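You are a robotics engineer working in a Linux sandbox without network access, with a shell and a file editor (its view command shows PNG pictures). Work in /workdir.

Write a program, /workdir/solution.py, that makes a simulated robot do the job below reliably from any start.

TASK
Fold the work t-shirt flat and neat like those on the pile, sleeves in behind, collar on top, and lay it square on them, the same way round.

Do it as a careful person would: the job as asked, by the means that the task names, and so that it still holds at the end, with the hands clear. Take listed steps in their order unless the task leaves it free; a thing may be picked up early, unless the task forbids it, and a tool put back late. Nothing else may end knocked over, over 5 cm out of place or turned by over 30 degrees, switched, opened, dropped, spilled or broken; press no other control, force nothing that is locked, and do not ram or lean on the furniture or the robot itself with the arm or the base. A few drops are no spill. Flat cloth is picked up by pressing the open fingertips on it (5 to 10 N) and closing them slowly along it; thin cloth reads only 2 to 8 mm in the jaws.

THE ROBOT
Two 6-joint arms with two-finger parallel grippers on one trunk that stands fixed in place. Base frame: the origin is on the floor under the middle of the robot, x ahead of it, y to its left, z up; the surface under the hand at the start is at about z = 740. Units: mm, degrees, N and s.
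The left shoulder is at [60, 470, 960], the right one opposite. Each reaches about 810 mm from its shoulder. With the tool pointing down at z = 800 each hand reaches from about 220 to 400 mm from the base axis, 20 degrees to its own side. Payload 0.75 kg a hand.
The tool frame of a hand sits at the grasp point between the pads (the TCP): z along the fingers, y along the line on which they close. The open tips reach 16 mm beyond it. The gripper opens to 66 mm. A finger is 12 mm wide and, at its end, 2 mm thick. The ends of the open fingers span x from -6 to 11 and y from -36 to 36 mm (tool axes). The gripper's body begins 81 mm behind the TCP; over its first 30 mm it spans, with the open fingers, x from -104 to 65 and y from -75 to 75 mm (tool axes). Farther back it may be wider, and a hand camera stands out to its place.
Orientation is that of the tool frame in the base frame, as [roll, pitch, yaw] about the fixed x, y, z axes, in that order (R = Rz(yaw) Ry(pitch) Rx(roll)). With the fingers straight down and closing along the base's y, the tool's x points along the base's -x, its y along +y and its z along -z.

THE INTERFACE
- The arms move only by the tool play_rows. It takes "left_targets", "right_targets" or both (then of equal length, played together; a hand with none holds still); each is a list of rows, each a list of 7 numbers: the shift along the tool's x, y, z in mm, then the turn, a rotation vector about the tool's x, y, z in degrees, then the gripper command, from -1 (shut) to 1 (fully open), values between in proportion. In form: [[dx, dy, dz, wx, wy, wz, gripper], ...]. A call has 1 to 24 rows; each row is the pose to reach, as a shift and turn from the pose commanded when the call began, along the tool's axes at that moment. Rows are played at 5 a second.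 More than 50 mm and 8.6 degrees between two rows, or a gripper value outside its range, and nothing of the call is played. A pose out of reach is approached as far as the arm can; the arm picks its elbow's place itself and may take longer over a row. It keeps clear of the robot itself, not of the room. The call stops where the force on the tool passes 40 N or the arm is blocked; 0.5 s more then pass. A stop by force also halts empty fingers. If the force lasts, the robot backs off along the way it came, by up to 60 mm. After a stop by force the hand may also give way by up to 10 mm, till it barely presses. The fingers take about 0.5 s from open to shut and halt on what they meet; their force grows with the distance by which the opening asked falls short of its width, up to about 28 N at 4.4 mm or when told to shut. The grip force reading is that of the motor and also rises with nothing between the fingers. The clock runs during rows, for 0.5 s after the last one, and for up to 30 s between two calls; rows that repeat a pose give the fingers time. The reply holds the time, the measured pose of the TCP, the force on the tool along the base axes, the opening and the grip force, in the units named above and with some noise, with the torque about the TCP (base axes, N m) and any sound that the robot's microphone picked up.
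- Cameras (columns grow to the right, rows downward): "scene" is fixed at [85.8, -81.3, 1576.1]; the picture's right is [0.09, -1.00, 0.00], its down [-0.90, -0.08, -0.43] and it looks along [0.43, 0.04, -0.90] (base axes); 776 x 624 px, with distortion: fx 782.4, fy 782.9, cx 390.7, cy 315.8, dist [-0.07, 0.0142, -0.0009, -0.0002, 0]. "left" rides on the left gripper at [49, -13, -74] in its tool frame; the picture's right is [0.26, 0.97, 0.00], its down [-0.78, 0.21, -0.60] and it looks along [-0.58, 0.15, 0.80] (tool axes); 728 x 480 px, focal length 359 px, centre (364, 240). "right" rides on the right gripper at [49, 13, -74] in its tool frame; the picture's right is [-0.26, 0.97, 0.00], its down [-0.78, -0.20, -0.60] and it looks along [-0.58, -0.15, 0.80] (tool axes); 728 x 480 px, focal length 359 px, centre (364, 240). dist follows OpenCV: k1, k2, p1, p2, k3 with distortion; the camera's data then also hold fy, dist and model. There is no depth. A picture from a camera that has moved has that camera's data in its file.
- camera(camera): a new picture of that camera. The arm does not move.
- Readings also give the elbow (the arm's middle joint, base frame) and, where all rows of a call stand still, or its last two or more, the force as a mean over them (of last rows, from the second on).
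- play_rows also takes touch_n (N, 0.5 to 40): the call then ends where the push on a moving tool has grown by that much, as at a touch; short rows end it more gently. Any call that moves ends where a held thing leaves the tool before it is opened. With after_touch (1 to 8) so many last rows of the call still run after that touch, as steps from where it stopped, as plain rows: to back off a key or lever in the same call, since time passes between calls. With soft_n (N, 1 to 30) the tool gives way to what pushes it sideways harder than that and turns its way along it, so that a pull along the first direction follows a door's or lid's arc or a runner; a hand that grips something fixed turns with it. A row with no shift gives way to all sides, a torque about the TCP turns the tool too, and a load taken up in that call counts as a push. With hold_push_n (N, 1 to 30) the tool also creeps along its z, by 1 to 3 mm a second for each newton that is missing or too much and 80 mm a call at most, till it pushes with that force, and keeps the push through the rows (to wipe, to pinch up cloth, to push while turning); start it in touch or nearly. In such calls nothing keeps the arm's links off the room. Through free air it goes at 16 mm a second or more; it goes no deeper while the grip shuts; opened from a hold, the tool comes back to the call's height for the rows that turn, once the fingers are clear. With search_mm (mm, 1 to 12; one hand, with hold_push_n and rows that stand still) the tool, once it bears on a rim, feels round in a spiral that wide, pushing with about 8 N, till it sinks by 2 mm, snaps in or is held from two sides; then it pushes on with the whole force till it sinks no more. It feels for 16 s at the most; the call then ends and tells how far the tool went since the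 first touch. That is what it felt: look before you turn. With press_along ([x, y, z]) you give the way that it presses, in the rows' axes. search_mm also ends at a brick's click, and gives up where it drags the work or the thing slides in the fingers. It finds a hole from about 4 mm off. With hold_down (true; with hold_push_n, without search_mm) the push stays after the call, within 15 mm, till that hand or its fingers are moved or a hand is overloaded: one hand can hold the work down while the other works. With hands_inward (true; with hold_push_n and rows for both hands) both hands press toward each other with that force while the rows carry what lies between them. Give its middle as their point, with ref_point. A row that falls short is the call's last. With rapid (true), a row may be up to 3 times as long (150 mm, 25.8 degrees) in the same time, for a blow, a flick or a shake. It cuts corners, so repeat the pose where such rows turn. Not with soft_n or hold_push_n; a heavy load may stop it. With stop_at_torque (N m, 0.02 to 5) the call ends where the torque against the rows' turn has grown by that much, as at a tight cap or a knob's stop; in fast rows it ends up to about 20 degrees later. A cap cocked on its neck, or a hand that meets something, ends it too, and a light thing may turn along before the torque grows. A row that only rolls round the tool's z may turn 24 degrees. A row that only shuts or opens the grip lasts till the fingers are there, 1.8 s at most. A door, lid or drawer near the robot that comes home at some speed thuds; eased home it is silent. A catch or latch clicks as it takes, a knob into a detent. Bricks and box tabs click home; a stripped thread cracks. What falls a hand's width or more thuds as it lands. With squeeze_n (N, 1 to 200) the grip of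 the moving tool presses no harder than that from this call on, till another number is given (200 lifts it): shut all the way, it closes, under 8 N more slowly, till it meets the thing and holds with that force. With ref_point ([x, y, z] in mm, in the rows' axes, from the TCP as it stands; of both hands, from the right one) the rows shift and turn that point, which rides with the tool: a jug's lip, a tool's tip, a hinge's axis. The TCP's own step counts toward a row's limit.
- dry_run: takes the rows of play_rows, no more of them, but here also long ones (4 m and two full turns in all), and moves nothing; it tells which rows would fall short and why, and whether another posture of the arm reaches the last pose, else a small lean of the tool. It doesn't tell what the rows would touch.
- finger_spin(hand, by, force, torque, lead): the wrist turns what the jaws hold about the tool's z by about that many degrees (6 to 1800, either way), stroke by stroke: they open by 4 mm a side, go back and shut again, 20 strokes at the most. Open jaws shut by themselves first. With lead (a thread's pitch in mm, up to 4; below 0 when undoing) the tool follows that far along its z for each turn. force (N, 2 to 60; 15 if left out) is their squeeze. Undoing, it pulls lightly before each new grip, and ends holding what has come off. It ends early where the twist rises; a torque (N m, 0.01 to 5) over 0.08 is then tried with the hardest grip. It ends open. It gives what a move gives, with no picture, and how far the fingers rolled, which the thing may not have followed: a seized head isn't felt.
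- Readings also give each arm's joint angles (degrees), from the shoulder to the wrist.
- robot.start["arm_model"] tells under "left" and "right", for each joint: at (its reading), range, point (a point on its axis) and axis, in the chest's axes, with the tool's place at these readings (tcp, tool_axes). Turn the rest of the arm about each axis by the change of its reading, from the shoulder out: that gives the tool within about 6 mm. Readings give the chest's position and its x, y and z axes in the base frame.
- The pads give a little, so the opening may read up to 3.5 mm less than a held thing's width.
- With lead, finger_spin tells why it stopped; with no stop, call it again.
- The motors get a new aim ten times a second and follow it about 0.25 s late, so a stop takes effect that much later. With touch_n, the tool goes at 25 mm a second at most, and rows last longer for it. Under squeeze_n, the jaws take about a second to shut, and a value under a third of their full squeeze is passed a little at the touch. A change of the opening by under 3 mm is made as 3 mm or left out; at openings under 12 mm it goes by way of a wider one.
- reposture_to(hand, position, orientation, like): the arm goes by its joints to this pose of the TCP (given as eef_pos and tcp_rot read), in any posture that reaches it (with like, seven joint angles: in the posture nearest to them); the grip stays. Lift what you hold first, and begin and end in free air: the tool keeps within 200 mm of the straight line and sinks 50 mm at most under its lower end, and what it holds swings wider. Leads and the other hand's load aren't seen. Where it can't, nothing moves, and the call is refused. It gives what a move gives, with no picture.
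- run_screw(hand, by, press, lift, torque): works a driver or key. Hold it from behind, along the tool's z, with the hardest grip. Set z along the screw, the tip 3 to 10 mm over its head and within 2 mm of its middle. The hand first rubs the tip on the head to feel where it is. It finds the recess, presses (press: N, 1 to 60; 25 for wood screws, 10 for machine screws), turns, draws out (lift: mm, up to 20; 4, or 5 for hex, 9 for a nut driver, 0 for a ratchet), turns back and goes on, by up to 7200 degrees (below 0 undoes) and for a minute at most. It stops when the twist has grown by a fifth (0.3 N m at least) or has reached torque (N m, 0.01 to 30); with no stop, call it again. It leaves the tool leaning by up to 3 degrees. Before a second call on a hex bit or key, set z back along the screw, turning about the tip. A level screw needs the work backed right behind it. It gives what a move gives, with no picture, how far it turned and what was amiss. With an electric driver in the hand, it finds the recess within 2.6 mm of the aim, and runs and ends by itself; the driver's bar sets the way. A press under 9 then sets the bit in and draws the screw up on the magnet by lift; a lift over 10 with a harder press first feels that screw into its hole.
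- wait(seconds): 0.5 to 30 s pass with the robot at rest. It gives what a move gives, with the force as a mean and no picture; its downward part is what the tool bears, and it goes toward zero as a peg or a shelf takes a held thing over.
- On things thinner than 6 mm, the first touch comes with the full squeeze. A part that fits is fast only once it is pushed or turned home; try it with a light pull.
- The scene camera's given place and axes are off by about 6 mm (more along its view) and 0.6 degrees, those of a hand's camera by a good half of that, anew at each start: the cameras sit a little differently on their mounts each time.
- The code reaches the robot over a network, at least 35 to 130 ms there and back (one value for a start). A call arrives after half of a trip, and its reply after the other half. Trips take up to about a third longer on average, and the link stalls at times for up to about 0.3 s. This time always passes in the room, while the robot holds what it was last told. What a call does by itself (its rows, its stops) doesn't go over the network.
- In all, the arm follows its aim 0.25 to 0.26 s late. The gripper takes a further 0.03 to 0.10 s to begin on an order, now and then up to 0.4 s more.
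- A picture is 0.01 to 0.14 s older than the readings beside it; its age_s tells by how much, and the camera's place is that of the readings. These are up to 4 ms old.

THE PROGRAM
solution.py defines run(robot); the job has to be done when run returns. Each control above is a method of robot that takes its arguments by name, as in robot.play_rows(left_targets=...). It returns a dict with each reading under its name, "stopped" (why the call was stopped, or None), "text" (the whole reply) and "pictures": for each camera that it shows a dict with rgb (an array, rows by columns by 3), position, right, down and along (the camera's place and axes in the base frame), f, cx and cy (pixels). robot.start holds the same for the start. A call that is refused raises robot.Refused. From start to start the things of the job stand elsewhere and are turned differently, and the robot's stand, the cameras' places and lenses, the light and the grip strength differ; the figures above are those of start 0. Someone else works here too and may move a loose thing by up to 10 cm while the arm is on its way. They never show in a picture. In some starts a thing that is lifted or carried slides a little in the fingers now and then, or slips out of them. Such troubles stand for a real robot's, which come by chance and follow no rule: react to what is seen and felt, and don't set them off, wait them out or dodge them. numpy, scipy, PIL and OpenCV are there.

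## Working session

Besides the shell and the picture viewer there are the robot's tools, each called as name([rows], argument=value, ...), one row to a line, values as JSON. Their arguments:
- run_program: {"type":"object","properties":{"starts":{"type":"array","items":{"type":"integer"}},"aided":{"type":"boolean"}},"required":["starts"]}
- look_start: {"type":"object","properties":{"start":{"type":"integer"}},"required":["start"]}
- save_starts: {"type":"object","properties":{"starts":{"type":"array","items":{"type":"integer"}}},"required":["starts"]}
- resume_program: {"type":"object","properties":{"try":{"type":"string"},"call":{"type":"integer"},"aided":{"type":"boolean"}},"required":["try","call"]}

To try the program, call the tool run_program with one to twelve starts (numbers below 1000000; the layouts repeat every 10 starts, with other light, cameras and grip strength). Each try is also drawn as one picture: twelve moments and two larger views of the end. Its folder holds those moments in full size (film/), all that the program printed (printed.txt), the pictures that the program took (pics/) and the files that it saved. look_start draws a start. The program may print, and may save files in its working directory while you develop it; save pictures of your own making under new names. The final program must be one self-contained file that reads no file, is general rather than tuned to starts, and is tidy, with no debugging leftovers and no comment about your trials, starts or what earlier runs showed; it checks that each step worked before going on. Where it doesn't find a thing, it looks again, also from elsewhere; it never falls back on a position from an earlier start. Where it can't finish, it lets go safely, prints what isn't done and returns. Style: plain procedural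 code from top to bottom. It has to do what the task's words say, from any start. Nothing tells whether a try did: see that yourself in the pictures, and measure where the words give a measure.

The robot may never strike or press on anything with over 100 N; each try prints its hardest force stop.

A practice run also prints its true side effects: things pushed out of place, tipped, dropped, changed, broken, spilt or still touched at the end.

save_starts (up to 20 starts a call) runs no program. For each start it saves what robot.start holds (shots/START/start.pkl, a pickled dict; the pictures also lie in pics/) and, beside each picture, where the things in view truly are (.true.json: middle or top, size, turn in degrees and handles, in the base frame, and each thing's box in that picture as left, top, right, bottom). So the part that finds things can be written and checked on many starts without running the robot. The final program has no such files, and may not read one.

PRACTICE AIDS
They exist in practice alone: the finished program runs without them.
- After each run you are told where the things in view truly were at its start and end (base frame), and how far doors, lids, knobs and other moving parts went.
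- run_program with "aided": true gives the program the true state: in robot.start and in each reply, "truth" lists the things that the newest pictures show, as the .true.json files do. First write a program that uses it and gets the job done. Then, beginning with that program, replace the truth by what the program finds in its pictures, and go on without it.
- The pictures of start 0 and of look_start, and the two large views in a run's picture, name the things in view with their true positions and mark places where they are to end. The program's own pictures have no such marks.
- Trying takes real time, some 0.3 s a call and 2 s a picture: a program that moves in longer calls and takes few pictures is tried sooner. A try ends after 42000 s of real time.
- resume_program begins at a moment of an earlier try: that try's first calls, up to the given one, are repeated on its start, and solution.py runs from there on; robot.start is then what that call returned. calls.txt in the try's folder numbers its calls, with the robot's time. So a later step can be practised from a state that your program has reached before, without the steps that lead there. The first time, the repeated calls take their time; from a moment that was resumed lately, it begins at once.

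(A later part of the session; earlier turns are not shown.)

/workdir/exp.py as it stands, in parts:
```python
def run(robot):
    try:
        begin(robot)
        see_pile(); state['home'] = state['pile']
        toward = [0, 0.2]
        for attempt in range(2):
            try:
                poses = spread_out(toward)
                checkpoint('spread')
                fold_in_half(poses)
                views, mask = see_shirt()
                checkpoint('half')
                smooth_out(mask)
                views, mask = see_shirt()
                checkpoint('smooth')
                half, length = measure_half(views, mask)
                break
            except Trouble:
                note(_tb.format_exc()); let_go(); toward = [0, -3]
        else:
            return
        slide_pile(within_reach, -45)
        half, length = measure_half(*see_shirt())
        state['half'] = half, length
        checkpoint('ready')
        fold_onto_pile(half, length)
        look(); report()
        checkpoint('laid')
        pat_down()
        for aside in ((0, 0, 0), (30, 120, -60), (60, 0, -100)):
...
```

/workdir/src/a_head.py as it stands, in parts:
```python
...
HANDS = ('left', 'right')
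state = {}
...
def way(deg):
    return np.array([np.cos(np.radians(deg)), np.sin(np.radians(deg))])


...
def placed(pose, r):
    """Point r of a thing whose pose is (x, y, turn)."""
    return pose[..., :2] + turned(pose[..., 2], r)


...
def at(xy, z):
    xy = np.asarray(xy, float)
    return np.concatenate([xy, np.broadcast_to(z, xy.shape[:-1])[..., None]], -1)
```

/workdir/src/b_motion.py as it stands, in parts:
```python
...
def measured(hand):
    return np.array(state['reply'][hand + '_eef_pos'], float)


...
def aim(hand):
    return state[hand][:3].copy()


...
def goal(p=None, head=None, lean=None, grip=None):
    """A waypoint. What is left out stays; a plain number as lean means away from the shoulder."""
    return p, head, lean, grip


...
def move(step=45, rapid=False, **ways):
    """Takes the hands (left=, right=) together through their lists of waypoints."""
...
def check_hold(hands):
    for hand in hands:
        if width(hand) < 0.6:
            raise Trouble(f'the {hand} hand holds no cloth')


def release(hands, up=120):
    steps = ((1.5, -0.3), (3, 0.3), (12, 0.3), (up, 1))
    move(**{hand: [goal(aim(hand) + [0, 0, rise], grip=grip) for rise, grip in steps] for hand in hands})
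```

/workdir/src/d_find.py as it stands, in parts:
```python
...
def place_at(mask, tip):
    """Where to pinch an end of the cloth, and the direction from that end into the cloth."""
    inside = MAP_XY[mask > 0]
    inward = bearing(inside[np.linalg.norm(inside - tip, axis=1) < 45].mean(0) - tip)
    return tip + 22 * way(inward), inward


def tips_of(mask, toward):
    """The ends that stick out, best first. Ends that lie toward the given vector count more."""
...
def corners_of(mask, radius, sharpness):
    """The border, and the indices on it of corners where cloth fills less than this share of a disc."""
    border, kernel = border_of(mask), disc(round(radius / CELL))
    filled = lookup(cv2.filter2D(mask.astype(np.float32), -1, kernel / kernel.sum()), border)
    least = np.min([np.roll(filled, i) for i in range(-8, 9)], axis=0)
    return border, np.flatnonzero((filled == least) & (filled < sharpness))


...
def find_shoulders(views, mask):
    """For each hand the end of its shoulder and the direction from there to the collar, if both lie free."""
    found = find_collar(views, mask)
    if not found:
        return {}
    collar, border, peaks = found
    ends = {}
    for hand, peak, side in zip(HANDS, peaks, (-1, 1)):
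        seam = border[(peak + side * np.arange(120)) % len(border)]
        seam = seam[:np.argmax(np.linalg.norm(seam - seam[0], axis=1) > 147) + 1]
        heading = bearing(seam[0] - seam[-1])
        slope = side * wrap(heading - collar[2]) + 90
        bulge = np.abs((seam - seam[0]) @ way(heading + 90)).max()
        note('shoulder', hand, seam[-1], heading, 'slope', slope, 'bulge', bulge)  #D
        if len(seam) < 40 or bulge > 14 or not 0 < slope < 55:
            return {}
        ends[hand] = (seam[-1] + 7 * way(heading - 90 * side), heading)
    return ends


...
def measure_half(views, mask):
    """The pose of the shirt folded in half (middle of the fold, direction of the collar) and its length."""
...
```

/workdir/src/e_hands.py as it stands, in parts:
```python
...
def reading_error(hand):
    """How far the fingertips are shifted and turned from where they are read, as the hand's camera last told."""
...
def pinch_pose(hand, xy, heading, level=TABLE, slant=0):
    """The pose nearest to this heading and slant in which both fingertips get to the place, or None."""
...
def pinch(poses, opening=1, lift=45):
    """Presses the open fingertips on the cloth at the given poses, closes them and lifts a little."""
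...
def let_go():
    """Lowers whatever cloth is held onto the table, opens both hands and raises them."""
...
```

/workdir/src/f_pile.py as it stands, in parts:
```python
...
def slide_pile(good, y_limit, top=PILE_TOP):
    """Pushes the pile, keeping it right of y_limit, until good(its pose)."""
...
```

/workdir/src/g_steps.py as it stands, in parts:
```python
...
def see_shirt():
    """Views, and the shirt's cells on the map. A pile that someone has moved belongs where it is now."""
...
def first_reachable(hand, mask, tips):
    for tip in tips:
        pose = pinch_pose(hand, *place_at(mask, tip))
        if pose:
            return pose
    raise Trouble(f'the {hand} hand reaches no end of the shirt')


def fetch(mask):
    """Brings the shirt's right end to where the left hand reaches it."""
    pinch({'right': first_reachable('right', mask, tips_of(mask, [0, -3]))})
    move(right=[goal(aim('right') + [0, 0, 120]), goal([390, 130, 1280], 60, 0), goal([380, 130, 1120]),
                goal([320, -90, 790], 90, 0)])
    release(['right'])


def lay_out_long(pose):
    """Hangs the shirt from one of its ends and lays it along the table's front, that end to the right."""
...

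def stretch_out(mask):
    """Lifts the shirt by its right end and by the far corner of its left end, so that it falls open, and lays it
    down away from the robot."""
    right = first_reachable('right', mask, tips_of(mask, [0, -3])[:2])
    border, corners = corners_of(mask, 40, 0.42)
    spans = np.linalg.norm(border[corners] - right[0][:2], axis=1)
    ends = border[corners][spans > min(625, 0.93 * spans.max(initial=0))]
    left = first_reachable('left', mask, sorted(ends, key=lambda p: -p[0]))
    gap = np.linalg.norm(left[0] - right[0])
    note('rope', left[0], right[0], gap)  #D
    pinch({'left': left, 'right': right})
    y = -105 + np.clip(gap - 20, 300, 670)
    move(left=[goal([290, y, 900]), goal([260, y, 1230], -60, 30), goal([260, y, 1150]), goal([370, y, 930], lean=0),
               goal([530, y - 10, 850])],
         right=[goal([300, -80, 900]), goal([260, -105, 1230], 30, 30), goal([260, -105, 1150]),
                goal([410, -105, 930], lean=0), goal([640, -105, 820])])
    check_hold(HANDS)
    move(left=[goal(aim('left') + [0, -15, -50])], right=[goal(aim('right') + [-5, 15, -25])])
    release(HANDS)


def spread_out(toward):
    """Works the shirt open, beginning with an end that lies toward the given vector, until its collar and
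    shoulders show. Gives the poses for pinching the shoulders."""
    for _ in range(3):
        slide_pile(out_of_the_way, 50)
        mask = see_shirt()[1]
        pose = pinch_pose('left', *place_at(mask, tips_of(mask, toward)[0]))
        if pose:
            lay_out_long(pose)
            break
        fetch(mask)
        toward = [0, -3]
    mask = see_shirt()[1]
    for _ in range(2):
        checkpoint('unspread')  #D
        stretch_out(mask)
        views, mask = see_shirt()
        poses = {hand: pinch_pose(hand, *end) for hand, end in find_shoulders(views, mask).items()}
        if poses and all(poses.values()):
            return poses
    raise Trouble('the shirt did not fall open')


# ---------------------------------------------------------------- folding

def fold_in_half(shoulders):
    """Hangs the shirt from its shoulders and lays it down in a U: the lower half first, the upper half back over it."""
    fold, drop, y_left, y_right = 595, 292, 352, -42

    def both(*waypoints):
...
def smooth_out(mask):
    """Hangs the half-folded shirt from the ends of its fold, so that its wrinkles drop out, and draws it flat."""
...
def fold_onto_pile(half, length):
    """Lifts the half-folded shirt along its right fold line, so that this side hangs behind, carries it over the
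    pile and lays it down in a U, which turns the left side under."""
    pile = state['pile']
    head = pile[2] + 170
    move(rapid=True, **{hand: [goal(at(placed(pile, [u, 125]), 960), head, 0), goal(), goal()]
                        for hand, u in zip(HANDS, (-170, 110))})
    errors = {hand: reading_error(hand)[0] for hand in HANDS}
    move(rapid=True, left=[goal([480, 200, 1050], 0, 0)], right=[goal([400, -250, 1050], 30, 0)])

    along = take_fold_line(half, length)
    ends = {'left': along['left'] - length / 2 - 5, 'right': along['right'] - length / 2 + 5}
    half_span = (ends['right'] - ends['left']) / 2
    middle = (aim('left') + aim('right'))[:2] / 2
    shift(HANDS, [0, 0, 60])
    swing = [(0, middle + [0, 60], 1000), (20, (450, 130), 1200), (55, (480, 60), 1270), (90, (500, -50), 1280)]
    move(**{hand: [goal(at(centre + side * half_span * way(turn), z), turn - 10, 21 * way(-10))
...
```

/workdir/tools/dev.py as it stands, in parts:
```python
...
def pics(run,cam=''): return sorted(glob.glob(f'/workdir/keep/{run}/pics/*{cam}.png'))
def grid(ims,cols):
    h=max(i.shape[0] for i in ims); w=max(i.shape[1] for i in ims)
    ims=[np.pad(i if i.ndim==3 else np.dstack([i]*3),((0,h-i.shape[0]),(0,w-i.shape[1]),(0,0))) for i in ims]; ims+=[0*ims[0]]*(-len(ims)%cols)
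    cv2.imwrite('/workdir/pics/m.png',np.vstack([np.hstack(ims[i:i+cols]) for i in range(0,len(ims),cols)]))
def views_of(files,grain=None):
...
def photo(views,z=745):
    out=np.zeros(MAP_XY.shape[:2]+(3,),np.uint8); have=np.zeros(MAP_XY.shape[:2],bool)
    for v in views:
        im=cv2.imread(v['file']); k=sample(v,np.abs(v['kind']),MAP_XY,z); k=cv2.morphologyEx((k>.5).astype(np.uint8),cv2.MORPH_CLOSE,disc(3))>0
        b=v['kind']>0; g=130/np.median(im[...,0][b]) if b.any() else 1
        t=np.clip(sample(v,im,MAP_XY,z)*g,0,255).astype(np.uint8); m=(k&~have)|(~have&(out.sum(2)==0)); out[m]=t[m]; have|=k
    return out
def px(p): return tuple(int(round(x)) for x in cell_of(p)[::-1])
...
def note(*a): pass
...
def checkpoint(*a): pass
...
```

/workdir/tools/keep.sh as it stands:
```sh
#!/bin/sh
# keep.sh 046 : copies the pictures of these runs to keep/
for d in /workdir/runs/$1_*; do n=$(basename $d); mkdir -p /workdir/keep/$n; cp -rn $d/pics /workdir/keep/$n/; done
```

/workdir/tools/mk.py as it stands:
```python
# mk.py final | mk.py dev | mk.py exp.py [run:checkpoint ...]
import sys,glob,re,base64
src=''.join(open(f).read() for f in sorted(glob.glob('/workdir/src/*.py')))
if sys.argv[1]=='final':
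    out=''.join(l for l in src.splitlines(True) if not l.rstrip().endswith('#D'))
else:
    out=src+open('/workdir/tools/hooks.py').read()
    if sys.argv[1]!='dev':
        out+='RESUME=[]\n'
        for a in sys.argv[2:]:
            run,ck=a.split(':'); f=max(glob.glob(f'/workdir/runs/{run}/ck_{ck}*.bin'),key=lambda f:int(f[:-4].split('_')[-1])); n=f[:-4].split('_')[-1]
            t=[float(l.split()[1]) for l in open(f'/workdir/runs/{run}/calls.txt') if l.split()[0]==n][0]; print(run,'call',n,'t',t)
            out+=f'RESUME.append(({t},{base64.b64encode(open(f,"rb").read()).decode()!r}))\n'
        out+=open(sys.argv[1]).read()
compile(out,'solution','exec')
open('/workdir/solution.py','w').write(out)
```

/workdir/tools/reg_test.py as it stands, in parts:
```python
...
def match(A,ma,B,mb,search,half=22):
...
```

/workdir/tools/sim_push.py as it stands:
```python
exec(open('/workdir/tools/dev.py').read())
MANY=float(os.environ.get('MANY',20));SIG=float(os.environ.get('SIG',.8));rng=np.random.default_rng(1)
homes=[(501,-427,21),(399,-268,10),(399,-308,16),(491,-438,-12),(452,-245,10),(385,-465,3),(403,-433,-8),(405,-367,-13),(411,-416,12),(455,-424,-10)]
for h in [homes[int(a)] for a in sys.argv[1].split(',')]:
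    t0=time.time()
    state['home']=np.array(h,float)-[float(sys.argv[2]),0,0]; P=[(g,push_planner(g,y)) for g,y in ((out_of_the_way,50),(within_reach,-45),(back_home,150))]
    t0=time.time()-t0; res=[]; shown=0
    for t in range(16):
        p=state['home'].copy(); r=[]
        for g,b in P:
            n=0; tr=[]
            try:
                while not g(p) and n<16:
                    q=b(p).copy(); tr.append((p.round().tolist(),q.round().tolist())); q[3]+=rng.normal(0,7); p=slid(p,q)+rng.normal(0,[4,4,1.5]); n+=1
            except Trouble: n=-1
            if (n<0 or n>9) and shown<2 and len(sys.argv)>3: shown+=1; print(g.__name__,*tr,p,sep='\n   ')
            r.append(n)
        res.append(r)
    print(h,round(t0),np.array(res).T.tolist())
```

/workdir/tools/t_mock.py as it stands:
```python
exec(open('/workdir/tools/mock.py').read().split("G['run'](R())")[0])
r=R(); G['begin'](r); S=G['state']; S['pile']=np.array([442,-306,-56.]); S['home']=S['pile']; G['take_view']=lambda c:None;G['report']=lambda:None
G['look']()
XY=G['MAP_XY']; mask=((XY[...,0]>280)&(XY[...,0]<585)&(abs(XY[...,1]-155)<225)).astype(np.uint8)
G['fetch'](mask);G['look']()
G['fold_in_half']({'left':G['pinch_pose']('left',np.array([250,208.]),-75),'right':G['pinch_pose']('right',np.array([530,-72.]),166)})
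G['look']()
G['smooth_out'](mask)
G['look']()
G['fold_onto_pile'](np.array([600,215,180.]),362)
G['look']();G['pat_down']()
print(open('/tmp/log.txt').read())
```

View /workdir/runs/048_start42/film.png

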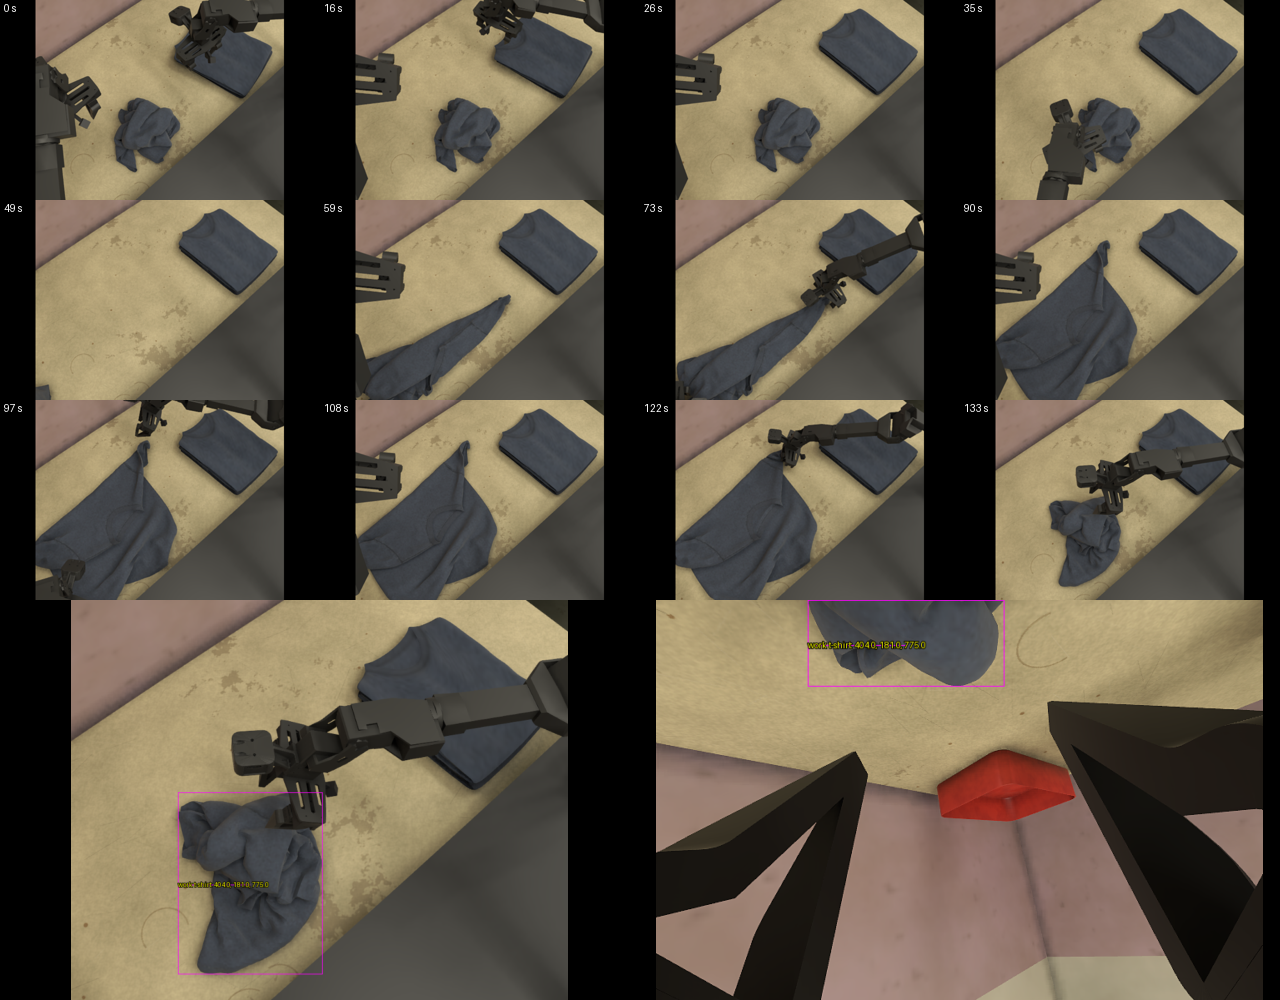

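```bash
cd /workdir && cat >> tools/dev.py <<'EOF'
def looks(run):
    """every look of a run: (call number, files, true own corners + neck)"""
    lines=open(f'/workdir/runs/{run}/log.txt').read().split('\n'); L=[(i,l.split()) for i,l in enumerate(lines) if re.match(r' #\d+ picture',l)]
    F=pics(run)[-len(L):]; out=[]
    for k,(i,l) in enumerate(L):
        if l[2]=='scene':
            n=int(l[0][1:]); ks=[k]
            for j in range(k+1,min(k+4,len(L))):
                if L[j][1][2]=='scene' or int(L[j][1][0][1:])-n>(2 if j<k+3 else 4) or (j==k+3 and L[j][1][2]!='left'): break
                ks.append(j)
            m=re.match(r'  TRUE shirt (\[\[.*?\]\]) (\[.*?\])',lines[i+1])
            out.append((n,[F[j] for j in ks],m and {'own_corners':eval(m[1]),'neck':eval(m[2])}))
    return out
def last_grain(run):
    f=max(glob.glob(f'/workdir/runs/{run}/ck_*.bin'),key=lambda f:int(f[:-4].split('_')[-1])); state.update(pickle.loads(zlib.decompress(open(f,'rb').read()))); state['grain']=state['grain'].astype(np.float32)/30; return state['grain']
def label(im,t): cv2.putText(im,str(t),(3,14),0,.5,(0,0,255),1); return im
def mark(im,t):
    if not t: return
    for i,c in enumerate(t['own_corners']): cv2.circle(im,px(c[:2]),3,(0,255,255) if i<2 else (0,0,255),-1); cv2.putText(im,str(i),px(c[:2]),0,.45,(255,255,255),1)
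    cv2.circle(im,px(t['neck'][:2]),3,(0,255,0),-1)
EOF
cat > tools/seq.py <<'EOF'
# seq.py cols runs... : top views of each look at the shirt
exec(open('/workdir/tools/dev.py').read())
from multiprocessing import Pool
def one(run):
    g=last_grain(run); ims=[]; last=None
    for n,F,t in looks(run):
        if len(F)<4 or (t and last and np.abs(np.array(t['own_corners'])-last['own_corners']).max()<8): continue
        first=last is None and t; last=t
        if first: continue
        im=photo(views_of(F,g)); mark(im,t); ims.append(label(im[120:430,100:560].copy(),f'{run} #{n}'))
    return ims
grid(sum(Pool(2).map(one,sys.argv[2:]),[]),int(sys.argv[1]))
EOF
python3 tools/seq.py 4 048_start4{0,1,2,3}
```

```text
(no output)
```

View /workdir/pics/m.png

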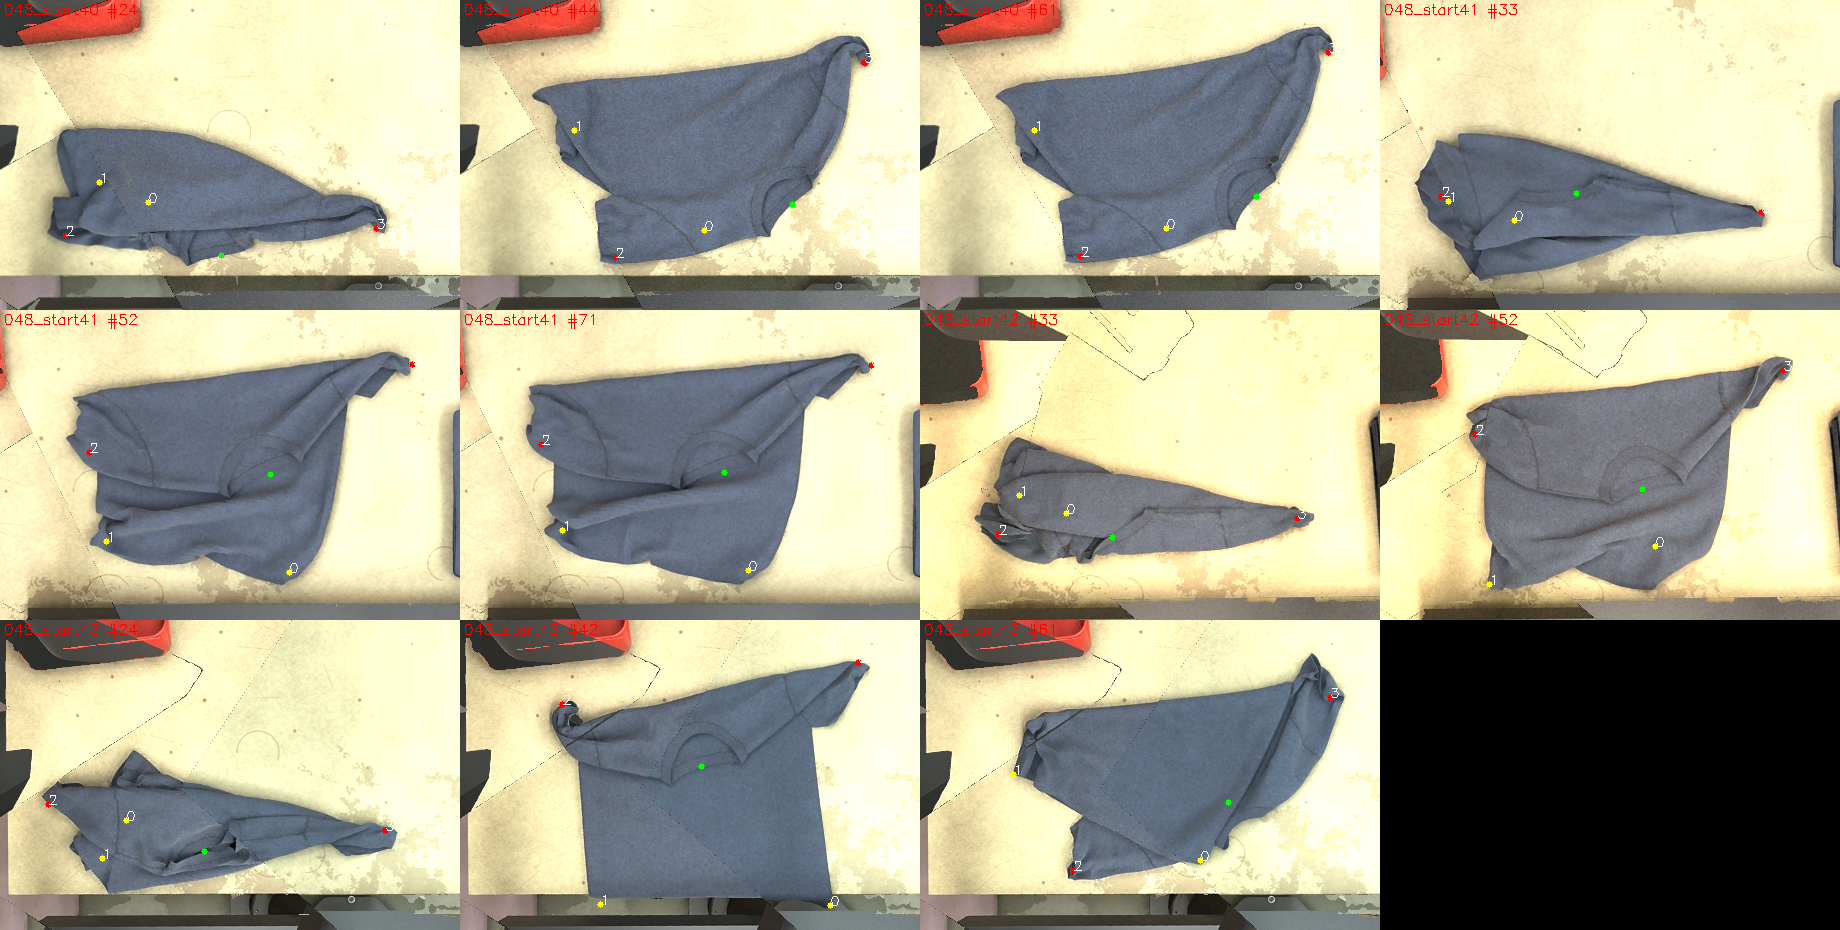

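```bash
cd /workdir && grep -E "^ #(5[0-9]|7[3-7]) t|^reading" runs/048_start40/log.txt | cut -c1-150; grep -E "^ #(9[1-3]) t" runs/048_start41/log.txt;  grep -E "^ #(7[8-9]|80) t" runs/048_start42/log.txt; grep -c . runs/048_start40/calls.txt; sed -n 1,50p runs/048_start40/calls.txt | cut -c1-40 | paste - - - - -
```

```text
reading error left [4.7 3.7 0. ] [ 1.6  0.5 -2. ]
reading error left [-0.4  5.3  0. ] [ 0.1  1.2 -2.4]
reading error right [5.6 1.5 0. ] [-0.4 -1.   3.9]
 #50 t77.2 l [569 530 906 -93   0   0] err [ 1 -5  0] F [1 0 3] w 66.0 0.1
 #50 t77.2 r [ 650 -103  902   41   29   26] err [ 2 -2  4] F [1 0 2] w 66.0 0.0
reading error left [1.2 4.  0. ] [ 0.4  1.2 -2.2]
reading error right [5.1 1.2 0. ] [-2.3 -2.2  2.8]
 #53 t79.2 l [568 526 791 -91   1   0] err [ 0 -3  0] F [0 1 1] w 66.0 0.1
 #53 t79.2 r [ 645 -104  787   38   27   28] err [-1  4  4] F [0 0 2] w 66.0 0.0
 #54 t80.6 l [568 529 756 -91   1   0] err [ 1 -5  0] F [-1 -1  2] w 66.0 0.1
 #54 t80.6 r [ 646 -109  749   38   27   28] err [ 1  7 12] F [-11  -4   9] w 65.8 0.1
 #55 t81.3 l [568 529 750 -91   1   0] err [ 1 -5  6] F [-5  0 13] w 66.0 0.1
 #56 t83.7 l [568 528 750 -91   1   0] err [ 0 -4  6] F [-5  0 14] w 0.0 16.6
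 #56 t83.7 r [ 647 -108  749   38   27   28] err [ 0 11 12] F [-8 -3  8] w 7.2 6.8
 #57 t84.5 l [568 528 795 -91   1   0] err [ -5  -5 -16] F [ 3  0 -2] w 0.0 17.0
 #57 t84.5 r [ 647 -108  794   38   27   28] err [ -4   4 -17] F [ 8  6 -3] w 6.8 5.3
 #58 t86.2 l [568 528 915 -91   1   0] err [ -4  -5 -18] F [ 0  1 -3] w 66.0 0.0
 #59 t88.0 r [ 647 -108  914   38   27   28] err [ -3   3 -22] F [ 1  0 -2] w 66.0 0.1
reading error right [6.  2.6 0. ] [-1.3 -2.3  3. ]
 #73 t107.2 r [586 -83 789  65   9  29] err [ -3  -1 -17] F [ 9  6 -4] w 3.8 23.0
 #74 t111.6 r [350  20 955  75  20  36] err [ 37 112 176] F [3 8 0] w 3.8 23.5
 #75 t113.5 l [ 390  470 1410  165   53    0] err [-2  6 -2] F [-2  0 -7] w 66.0 0.1
 #76 t115.8 r [387 132 860  61  13  25] err [-2  4 13] F [ -6 -10   0] w 3.8 22.7
 #77 t117.5 r [387 132 980  61  17  32] err [-3  1 -7] F [ 0  2 -2] w 66.0 0.1
 #91 t142.2 r [355  38 982  72  23  42] err [ 32  94 142] F [3 9 0] w 3.6 4.1
 #92 t143.9 l [ 390  470 1410  165   53    0] err [-2  1 -3] F [-3  2 -6] w 66.1 0.1
 #93 t146.1 r [387 133 860  61  13  25] err [-2  3 14] F [ -5 -11  -1] w 3.6 3.7
 #78 t127.0 r [350  20 955  75  20  36] err [ 31 113 178] F [3 9 0] w 8.0 22.7
 #79 t128.9 l [ 390  470 1410  165   53    0] err [ 0 -1 -7] F [-2  0 -6] w 65.9 0.1
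 #80 t131.2 r [381 133 860  61  13  25] err [ 0  4 15] F [ -6 -11  -1] w 8.0 22.6
77
1 3.0 s play_rows	2 3.1 s camera	3 3.2 s camera	4 3.7 s camera	5 5.4 s play_rows
6 5.4 s camera	7 5.6 s camera	8 6.0 s camera	9 8.2 s play_rows	10 8.2 s camera
11 11.4 s play_rows	12 12.8 s play_rows	13 13.0 s camera	14 14.7 s play_rows	15 15.9 s play_rows
16 16.6 s play_rows	17 19.0 s play_rows	18 20.3 s play_rows	19 25.8 s play_rows	20 26.6 s play_rows
21 31.8 s play_rows	22 33.5 s play_rows	23 36.9 s play_rows	24 37.0 s camera	25 37.1 s camera
26 37.5 s camera	27 39.7 s play_rows	28 39.7 s camera	29 44.6 s play_rows	30 45.9 s play_rows
31 46.0 s camera	32 46.3 s camera	33 48.0 s play_rows	34 49.1 s play_rows	35 50.1 s play_rows
36 50.9 s play_rows	37 53.8 s play_rows	38 54.6 s play_rows	39 60.0 s play_rows	40 62.0 s play_rows
41 63.2 s play_rows	42 65.0 s play_rows	43 68.4 s play_rows	44 68.5 s camera	45 68.6 s camera
46 69.0 s camera	47 71.0 s play_rows	48 71.1 s camera	49 75.8 s play_rows	50 77.2 s play_rows
```

```bash
cd /workdir
python3 - <<'EOF'
s=open('src/g_steps.py').read()
s=s.replace("goal([390, 130, 1280], 60, 0), goal([380, 130, 1120]),","goal([380, 70, 1280], 60, 0), goal([370, 60, 1120]),")
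a=s.index('def stretch_out'); b=s.index('def spread_out')
s=s[:a]+'''def stretch_out(mask, away):
    """Lifts the shirt by its right end and by a corner of its left end, so that it falls open. With the far corner
    it is laid down away from the robot, with the near corner toward it."""
    right = first_reachable('right', mask, tips_of(mask, [0, -3])[:2])
    border, corners = corners_of(mask, 40, 0.42)
    spans = np.linalg.norm(border[corners] - right[0][:2], axis=1)
    ends = border[corners][spans > min(625 if away else 600, 0.93 * spans.max(initial=0))]
    left = first_reachable('left', mask, sorted(ends, key=lambda p: p[0], reverse=away))
    gap = np.linalg.norm(left[0] - right[0])
    note('rope', left[0], right[0], gap)  #D
    pinch({'left': left, 'right': right})
    y = -105 + np.clip(gap - 20, 300, 670)
    if away:
        move(left=[goal([290, y, 900]), goal([260, y, 1230], -60, 30), goal([260, y, 1150]),
                   goal([370, y, 930], lean=0), goal([530, y - 10, 850])],
             right=[goal([300, -80, 900]), goal([260, -105, 1230], 30, 30), goal([260, -105, 1150]),
                    goal([410, -105, 930], lean=0), goal([640, -105, 820])])
    else:
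        move(left=[goal([380, y - 25, 1000]), goal([500, y, 1280], -60, 30), goal([590, y, 1240]), goal([590, y, 1130]),
                   goal([450, y, 930], lean=0), goal([265, y - 10, 850])],
             right=[goal([520, -95, 1000]), goal([540, -105, 1280], 30, 30), goal([610, -105, 1240]),
                    goal([610, -105, 1130]), goal([450, -105, 930], lean=0), goal([265, -105, 820])])
    check_hold(HANDS)
    move(left=[goal(aim('left') + [0, -15, -50])], right=[goal(aim('right') + [0, 15, -25])])
    release(HANDS)


'''+s[b:]
open('src/g_steps.py','w').write(s)
s=open('src/d_find.py').read()
s=s.replace("bulge > 14","bulge > 22")
s=s.replace("return tip + 22 * way(inward), inward","return np.maximum(tip + 22 * way(inward), [240, -np.inf]), inward")
open('src/d_find.py','w').write(s)
s=open('src/g_steps.py').read()
s=s.replace('''    move(rapid=True, **{hand: [goal(at(placed(pile, [u, 125]), 960), head, 0), goal(), goal()]
                        for hand, u in zip(HANDS, (-170, 110))})
    errors = {hand: reading_error(hand)[0] for hand in HANDS}
''','''    for v, z in ((70, 1010), (125, 960)):
        move(rapid=z > 1000, **{hand: [goal(at(placed(pile, [u, v]), z), head, 0), goal()]
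                                for hand, u in zip(HANDS, (-170, 110))})
    errors = {hand: (reading_error(hand)[0] + measured(hand) - aim(hand)) * [1, 1, 0] for hand in HANDS}
''')
open('src/g_steps.py','w').write(s)
s=open('exp.py').read()
a=s.index("        toward = [0, 0.2]"); b=s.index("        slide_pile(within")
s=s[:a]+'''        slide_pile(out_of_the_way, 50)
        mask = see_shirt()[1]
        lay_out_long(pinch_pose('left', *place_at(mask, tips_of(mask, [0, 0.2])[0])))
        k = 0
        for attempt in range(6):
            views, mask = see_shirt()
            checkpoint('unspread')
            poses = {hand: pinch_pose(hand, *end) for hand, end in find_shoulders(views, mask).items()}
            if k == 3 or k and poses and all(poses.values()):
                break
            try:
                stretch_out(mask, k % 2 == 0); k += 1
            except Trouble as t:
                note('TROUBLE', t); let_go()
        if not poses:
            return
        checkpoint('spread')
        fold_in_half(poses)
        views, mask = see_shirt()
        checkpoint('half')
        smooth_out(mask)
        views, mask = see_shirt()
        checkpoint('smooth')
        half, length = measure_half(views, mask)
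'''+s[b:]
open('exp.py','w').write(s)
EOF
python3 tools/mk.py exp.py; sed -i "s/^G\['fetch'\](mask);G\['look'\]()/G['fetch'](mask);G['look']();G['stretch_out'](mask,False);G['look']()/" tools/t_mock.py;  python3 tools/t_mock.py 046_start36 | sed -n 38,50p | cut -c1-70
```

```text
 #24 t40.2 l [ 568  362  727 -135    0    0] err [ 0  0 29] F [0 0 0] 
 #24 t40.2 r [298 -52 731  45   0   0] err [ 0  0 25] F [0 0 0] w 6 20
 #25 t40.9 l [ 568  362  772 -135    0    0] err [0 0 0] F [0 0 0] w 6
 #25 t40.9 r [298 -52 776  45   0   0] err [0 0 0] F [0 0 0] w 6 20
 #26 t46.2 l [ 590  370 1167  -60   40   -9] err [0 0 0] F [0 0 0] w 6
 #26 t46.2 r [ 610 -105 1167   30   54   40] err [0 0 0] F [0 0 0] w 6
 #27 t49.7 l [265 360 850 -60   0   0] err [0 0 0] F [0 0 0] w 6 20
 #27 t49.7 r [ 265 -105  820   30    0    0] err [0 0 0] F [0 0 0] w 6
 #28 t50.6 l [265 345 800 -60   0   0] err [0 0 0] F [0 0 0] w 6 20
 #28 t50.6 r [265 -90 795  30   0   0] err [0 0 0] F [0 0 0] w 6 20
 #29 t52.3 l [265 345 920 -60   0   0] err [0 0 0] F [0 0 0] w 66.0 20
 #29 t52.3 r [265 -90 915  30   0   0] err [0 0 0] F [0 0 0] w 66.0 20
 #30 t55.6 l [ 380  260 1320  135   33  -22] err [0 0 0] F [0 0 0] w 6
```

run_program(starts=[44,45,51,52,53], aided=true)

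```text
start 44: the program ran to its end; ended at 159 s after 95 calls; force stops 0; side effects: ts pile was pushed out of place; picture: runs/049_start44/film.png
truly, at the start (base frame, mm): work t-shirt middle [444.0, 129.0, 782.0], its own corners (two of the hem, then the upper outer ends) [[434.0, 192.0, 742.0], [358.0, 159.0, 741.0], [460.0, 59.0, 741.0], [382.0, 270.0, 741.0]], the middle of its top edge [471.0, 125.0, 748.0], 13% lying open; folded work shirt middle [452.0, -245.0, 769.0], turned -80.0 degrees; folded work shirt middle [457.0, -244.0, 749.0], turned -82.0 degrees
truly, at the end (base frame, mm): work t-shirt middle [417.0, 221.0, 752.0], its own corners (two of the hem, then the upper outer ends) [[408.0, -7.0, 742.0], [355.0, 383.0, 743.0], [394.0, 426.0, 741.0], [305.0, -19.0, 741.0]], the middle of its top edge [253.0, 230.0, 745.0], 49% lying open

start 45: the program ran to its end; ended at 172 s after 107 calls; force stops 0; side effects: none; picture: runs/049_start45/film.png
truly, at the start (base frame, mm): work t-shirt middle [418.0, -7.0, 782.0], its own corners (two of the hem, then the upper outer ends) [[408.0, 55.0, 742.0], [332.0, 23.0, 741.0], [435.0, -77.0, 741.0], [355.0, 133.0, 741.0]], the middle of its top edge [445.0, -11.0, 748.0], 13% lying open; folded work shirt middle [385.0, -465.0, 769.0], turned -87.0 degrees; folded work shirt middle [390.0, -471.0, 749.0], turned -90.0 degrees
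truly, at the end (base frame, mm): work t-shirt middle [415.0, 222.0, 753.0], its own corners (two of the hem, then the upper outer ends) [[319.0, 126.0, 741.0], [444.0, 431.0, 747.0], [378.0, 366.0, 741.0], [359.0, -89.0, 742.0]], the middle of its top edge [301.0, 154.0, 742.0], 44% lying open

start 51: the program ran to its end; ended at 159 s after 94 calls; force stops 0; side effects: ts pile was pushed out of place; picture: runs/049_start51/film.png
truly, at the start (base frame, mm): work t-shirt middle [374.0, 172.0, 782.0], its own corners (two of the hem, then the upper outer ends) [[331.0, 218.0, 742.0], [286.0, 149.0, 741.0], [427.0, 123.0, 741.0], [245.0, 254.0, 741.0]], the middle of its top edge [399.0, 183.0, 748.0], 13% lying open; folded work shirt middle [399.0, -268.0, 769.0], turned -80.0 degrees; folded work shirt middle [404.0, -267.0, 749.0], turned -83.0 degrees
truly, at the end (base frame, mm): work t-shirt middle [463.0, 204.0, 752.0], its own corners (two of the hem, then the upper outer ends) [[374.0, 57.0, 742.0], [254.0, 450.0, 744.0], [536.0, 522.0, 749.0], [659.0, -125.0, 744.0]], the middle of its top edge [527.0, 194.0, 742.0], 54% lying open

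start 52: the program ran to its end; ended at 200 s after 121 calls; force stops 0; side effects: ts pile was pushed out of place; picture: runs/049_start52/film.png
truly, at the start (base frame, mm): work t-shirt middle [353.0, 138.0, 782.0], its own corners (two of the hem, then the upper outer ends) [[338.0, 199.0, 742.0], [265.0, 161.0, 741.0], [375.0, 69.0, 741.0], [280.0, 273.0, 741.0]], the middle of its top edge [380.0, 136.0, 748.0], 13% lying open; folded work shirt middle [399.0, -308.0, 769.0], turned -74.0 degrees; folded work shirt middle [404.0, -314.0, 749.0], turned -76.0 degrees
truly, at the end (base frame, mm): work t-shirt middle [428.0, 205.0, 751.0], its own corners (two of the hem, then the upper outer ends) [[366.0, 6.0, 743.0], [347.0, 427.0, 744.0], [395.0, 430.0, 742.0], [372.0, -32.0, 752.0]], the middle of its top edge [225.0, 201.0, 742.0], 49% lying open

start 53: the program ran to its end; ended at 126 s after 85 calls; force stops 0; side effects: none; picture: runs/049_start53/film.png
truly, at the start (base frame, mm): work t-shirt middle [439.0, -140.0, 782.0], its own corners (two of the hem, then the upper outer ends) [[433.0, -77.0, 742.0], [355.0, -103.0, 741.0], [450.0, -211.0, 741.0], [388.0, 5.0, 741.0]], the middle of its top edge [466.0, -146.0, 748.0], 13% lying open; folded work shirt middle [491.0, -438.0, 769.0], turned -102.0 degrees; folded work shirt middle [493.0, -444.0, 749.0], turned -105.0 degrees
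truly, at the end (base frame, mm): work t-shirt middle [473.0, 194.0, 750.0], its own corners (two of the hem, then the upper outer ends) [[488.0, -21.0, 742.0], [418.0, 335.0, 742.0], [540.0, 539.0, 741.0], [663.0, -117.0, 741.0]], the middle of its top edge [534.0, 197.0, 742.0], 50% lying open
```

```bash
cd /workdir; tools/keep.sh 049; for s in 44 45 51 52 53; do echo == $s; grep -v -E "^ #|TRUE|^reading|^pile|^pinch|^push|^CHECK" runs/049_start$s/log.txt | cut -c1-170; done; python3 tools/seq.py 4 049_start{44,45,51,52,53}
```

```text
== 44
collar [ 248.   497.  -198.2] 0.12
rope [467.8 533.7 756. ] [319.9 -72.1 756. ] 623.56
collar [ 345.    33.  -125.2] 0.33
shoulder left [236. 216.] -71.08 slope 35.89 bulge 3.95
shoulder right [554. -26.] 173.83 slope 29.01 bulge 6.56
no registration left
fold ends {'left': (array([567.6, 345. ]), np.float64(-89.80207963591047)), 'right': (array([569., -69.]), np.float64(90.19792036408953))} {'left': (array([567.6, 345. , 
collar [388.  469.   86.4] 0.18
Traceback (most recent call last):
  File "solution.py", line 1083, in run
    half, length = measure_half(views, mask)
                   ~~~~~~~~~~~~^^^^^^^^^^^^^
  File "solution.py", line 582, in measure_half
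    raise Trouble('the collar does not lie on top')
<run_path>.Trouble: the collar does not lie on top

== 45
collar [ 264.   428.  -181.5] 0.18
rope [390.5 594.7 756. ] [346.6 -66.5 756. ] 662.63
collar [556.  512.   37.2] 0.19
rope [273.5 407.9 755.7] [599.8 -59.9 752.9] 570.3
collar [ 319.  -113.   -81.7] 0.21
rope [647.6 406.1 756. ] [ 295.9 -126.   756. ] 637.84
collar [ 326.     4.  -146.3] 0.34
shoulder left [264. 210.] -81.43 slope 25.12 bulge 12.57
shoulder right [510. -86.] 168.23 slope 44.54 bulge 6.85
Traceback (most recent call last):
  File "solution.py", line 1080, in run
    smooth_out(mask)
    ~~~~~~~~~~^^^^^^
  File "solution.py", line 931, in smooth_out
    raise Trouble('the fold is out of reach')
<run_path>.Trouble: the fold is out of reach

== 51
collar [ 259.   320.  -183.6] 0.27
shoulder left [314. 540.] -109.65 slope 16.08 bulge 10.9
shoulder right [274.  94.] 97.8 slope 11.38 bulge 2.96
rope [462.5 548.4 756. ] [314.9 -61.8 756. ] 627.81
collar [316.  474.   88.2] 0.12
rope [262.9 453.5 755.7] [ 638.  -113.8  752.9] 680.11
collar [655.  386.   49.7] 0.17
rope [672.5 388.6 755.7] [ 283.5 -115.   755.8] 636.36
collar [644.  -56.  -10.6] 0.13
== 52
collar [ 274.   473.  -193.5] 0.19
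rope [469.2 600.8 756. ] [332.6 -49.  756. ] 664.04
collar [ 336.    44.  -136.2] 0.33
shoulder left [248. 234.] -73.52 slope 27.3 bulge 5.59
shoulder right [520. -58.] 158.63 slope 24.85 bulge 7.53
fold ends {'left': (array([568.2, 347.1]), np.float64(-89.23708604661684)), 'right': (array([573.2, -28.9]), np.float64(90.76291395338316))} {'left': (array([568.2, 347.1
collar [ 211.   197.  -179.2] 0.35
half [ 211.   197.  -179.2] direction 180.32 length 388.26 skew 0.44 wavy 5.16
collar [ 212.   196.  -178.5] 0.36
half [ 212.   196.  -178.5] direction 180.27 length 387.32 skew 1.24 wavy 5.23
STOP None ['left hand out of reach, approached as far as the arm can: row 5 (row 5: joint 6 at its end (1 is at the shoulder); short by 41.0 mm and 3.0 degrees)']
Traceback (most recent call last):
  File "solution.py", line 1088, in run
    fold_onto_pile(half, length)
    ~~~~~~~~~~~~~~^^^^^^^^^^^^^^
  File "solution.py", line 973, in fold_onto_pile
    move(rapid=z > 1000, **{hand: [goal(at(placed(pile, [u, v]), z), head, 0), goal()]
    ~~~~^^^^^^^^^^^^^^^^^^^^^^^^^^^^^^^^^^^^^^^^^^^^^^^^^^^^^^^^^^^^^^^^^^^^^^^^^^^^^^
  File "solution.py", line 208, in move
    play({hand: rows[hand][first:first + 24] for hand in rows}, rapid)
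    ~~~~^^^^^^^^^^^^^^^^^^^^^^^^^^^^^^^^^^^^^^^^^^^^^^^^^^^^^^^^^^^^^^
  File "solution.py", line 195, in play
    raise Trouble(reply['stopped'] or 'a pose was out of reach')
<run_path>.Trouble: a pose was out of reach

== 53
collar [ 249.   285.  -166.5] 0.24
shoulder left [276. 498.] -107.22 slope 30.68 bulge 4.92
shoulder right [300.  70.] 103.28 slope -0.18 bulge 8.46
rope [304.1 590.5 756. ] [345.8 -44.3 756. ] 636.17
collar [572. 357.   0.] 0.21
rope [299.5 380.6 756. ] [ 639.3 -107.5  752.4] 594.83
collar [545.  447.   84.8] 0.21
rope [579.7 476.9 756. ] [ 297.7 -112.3  756. ] 653.19
collar [556. 493.  15.] 0.15
```

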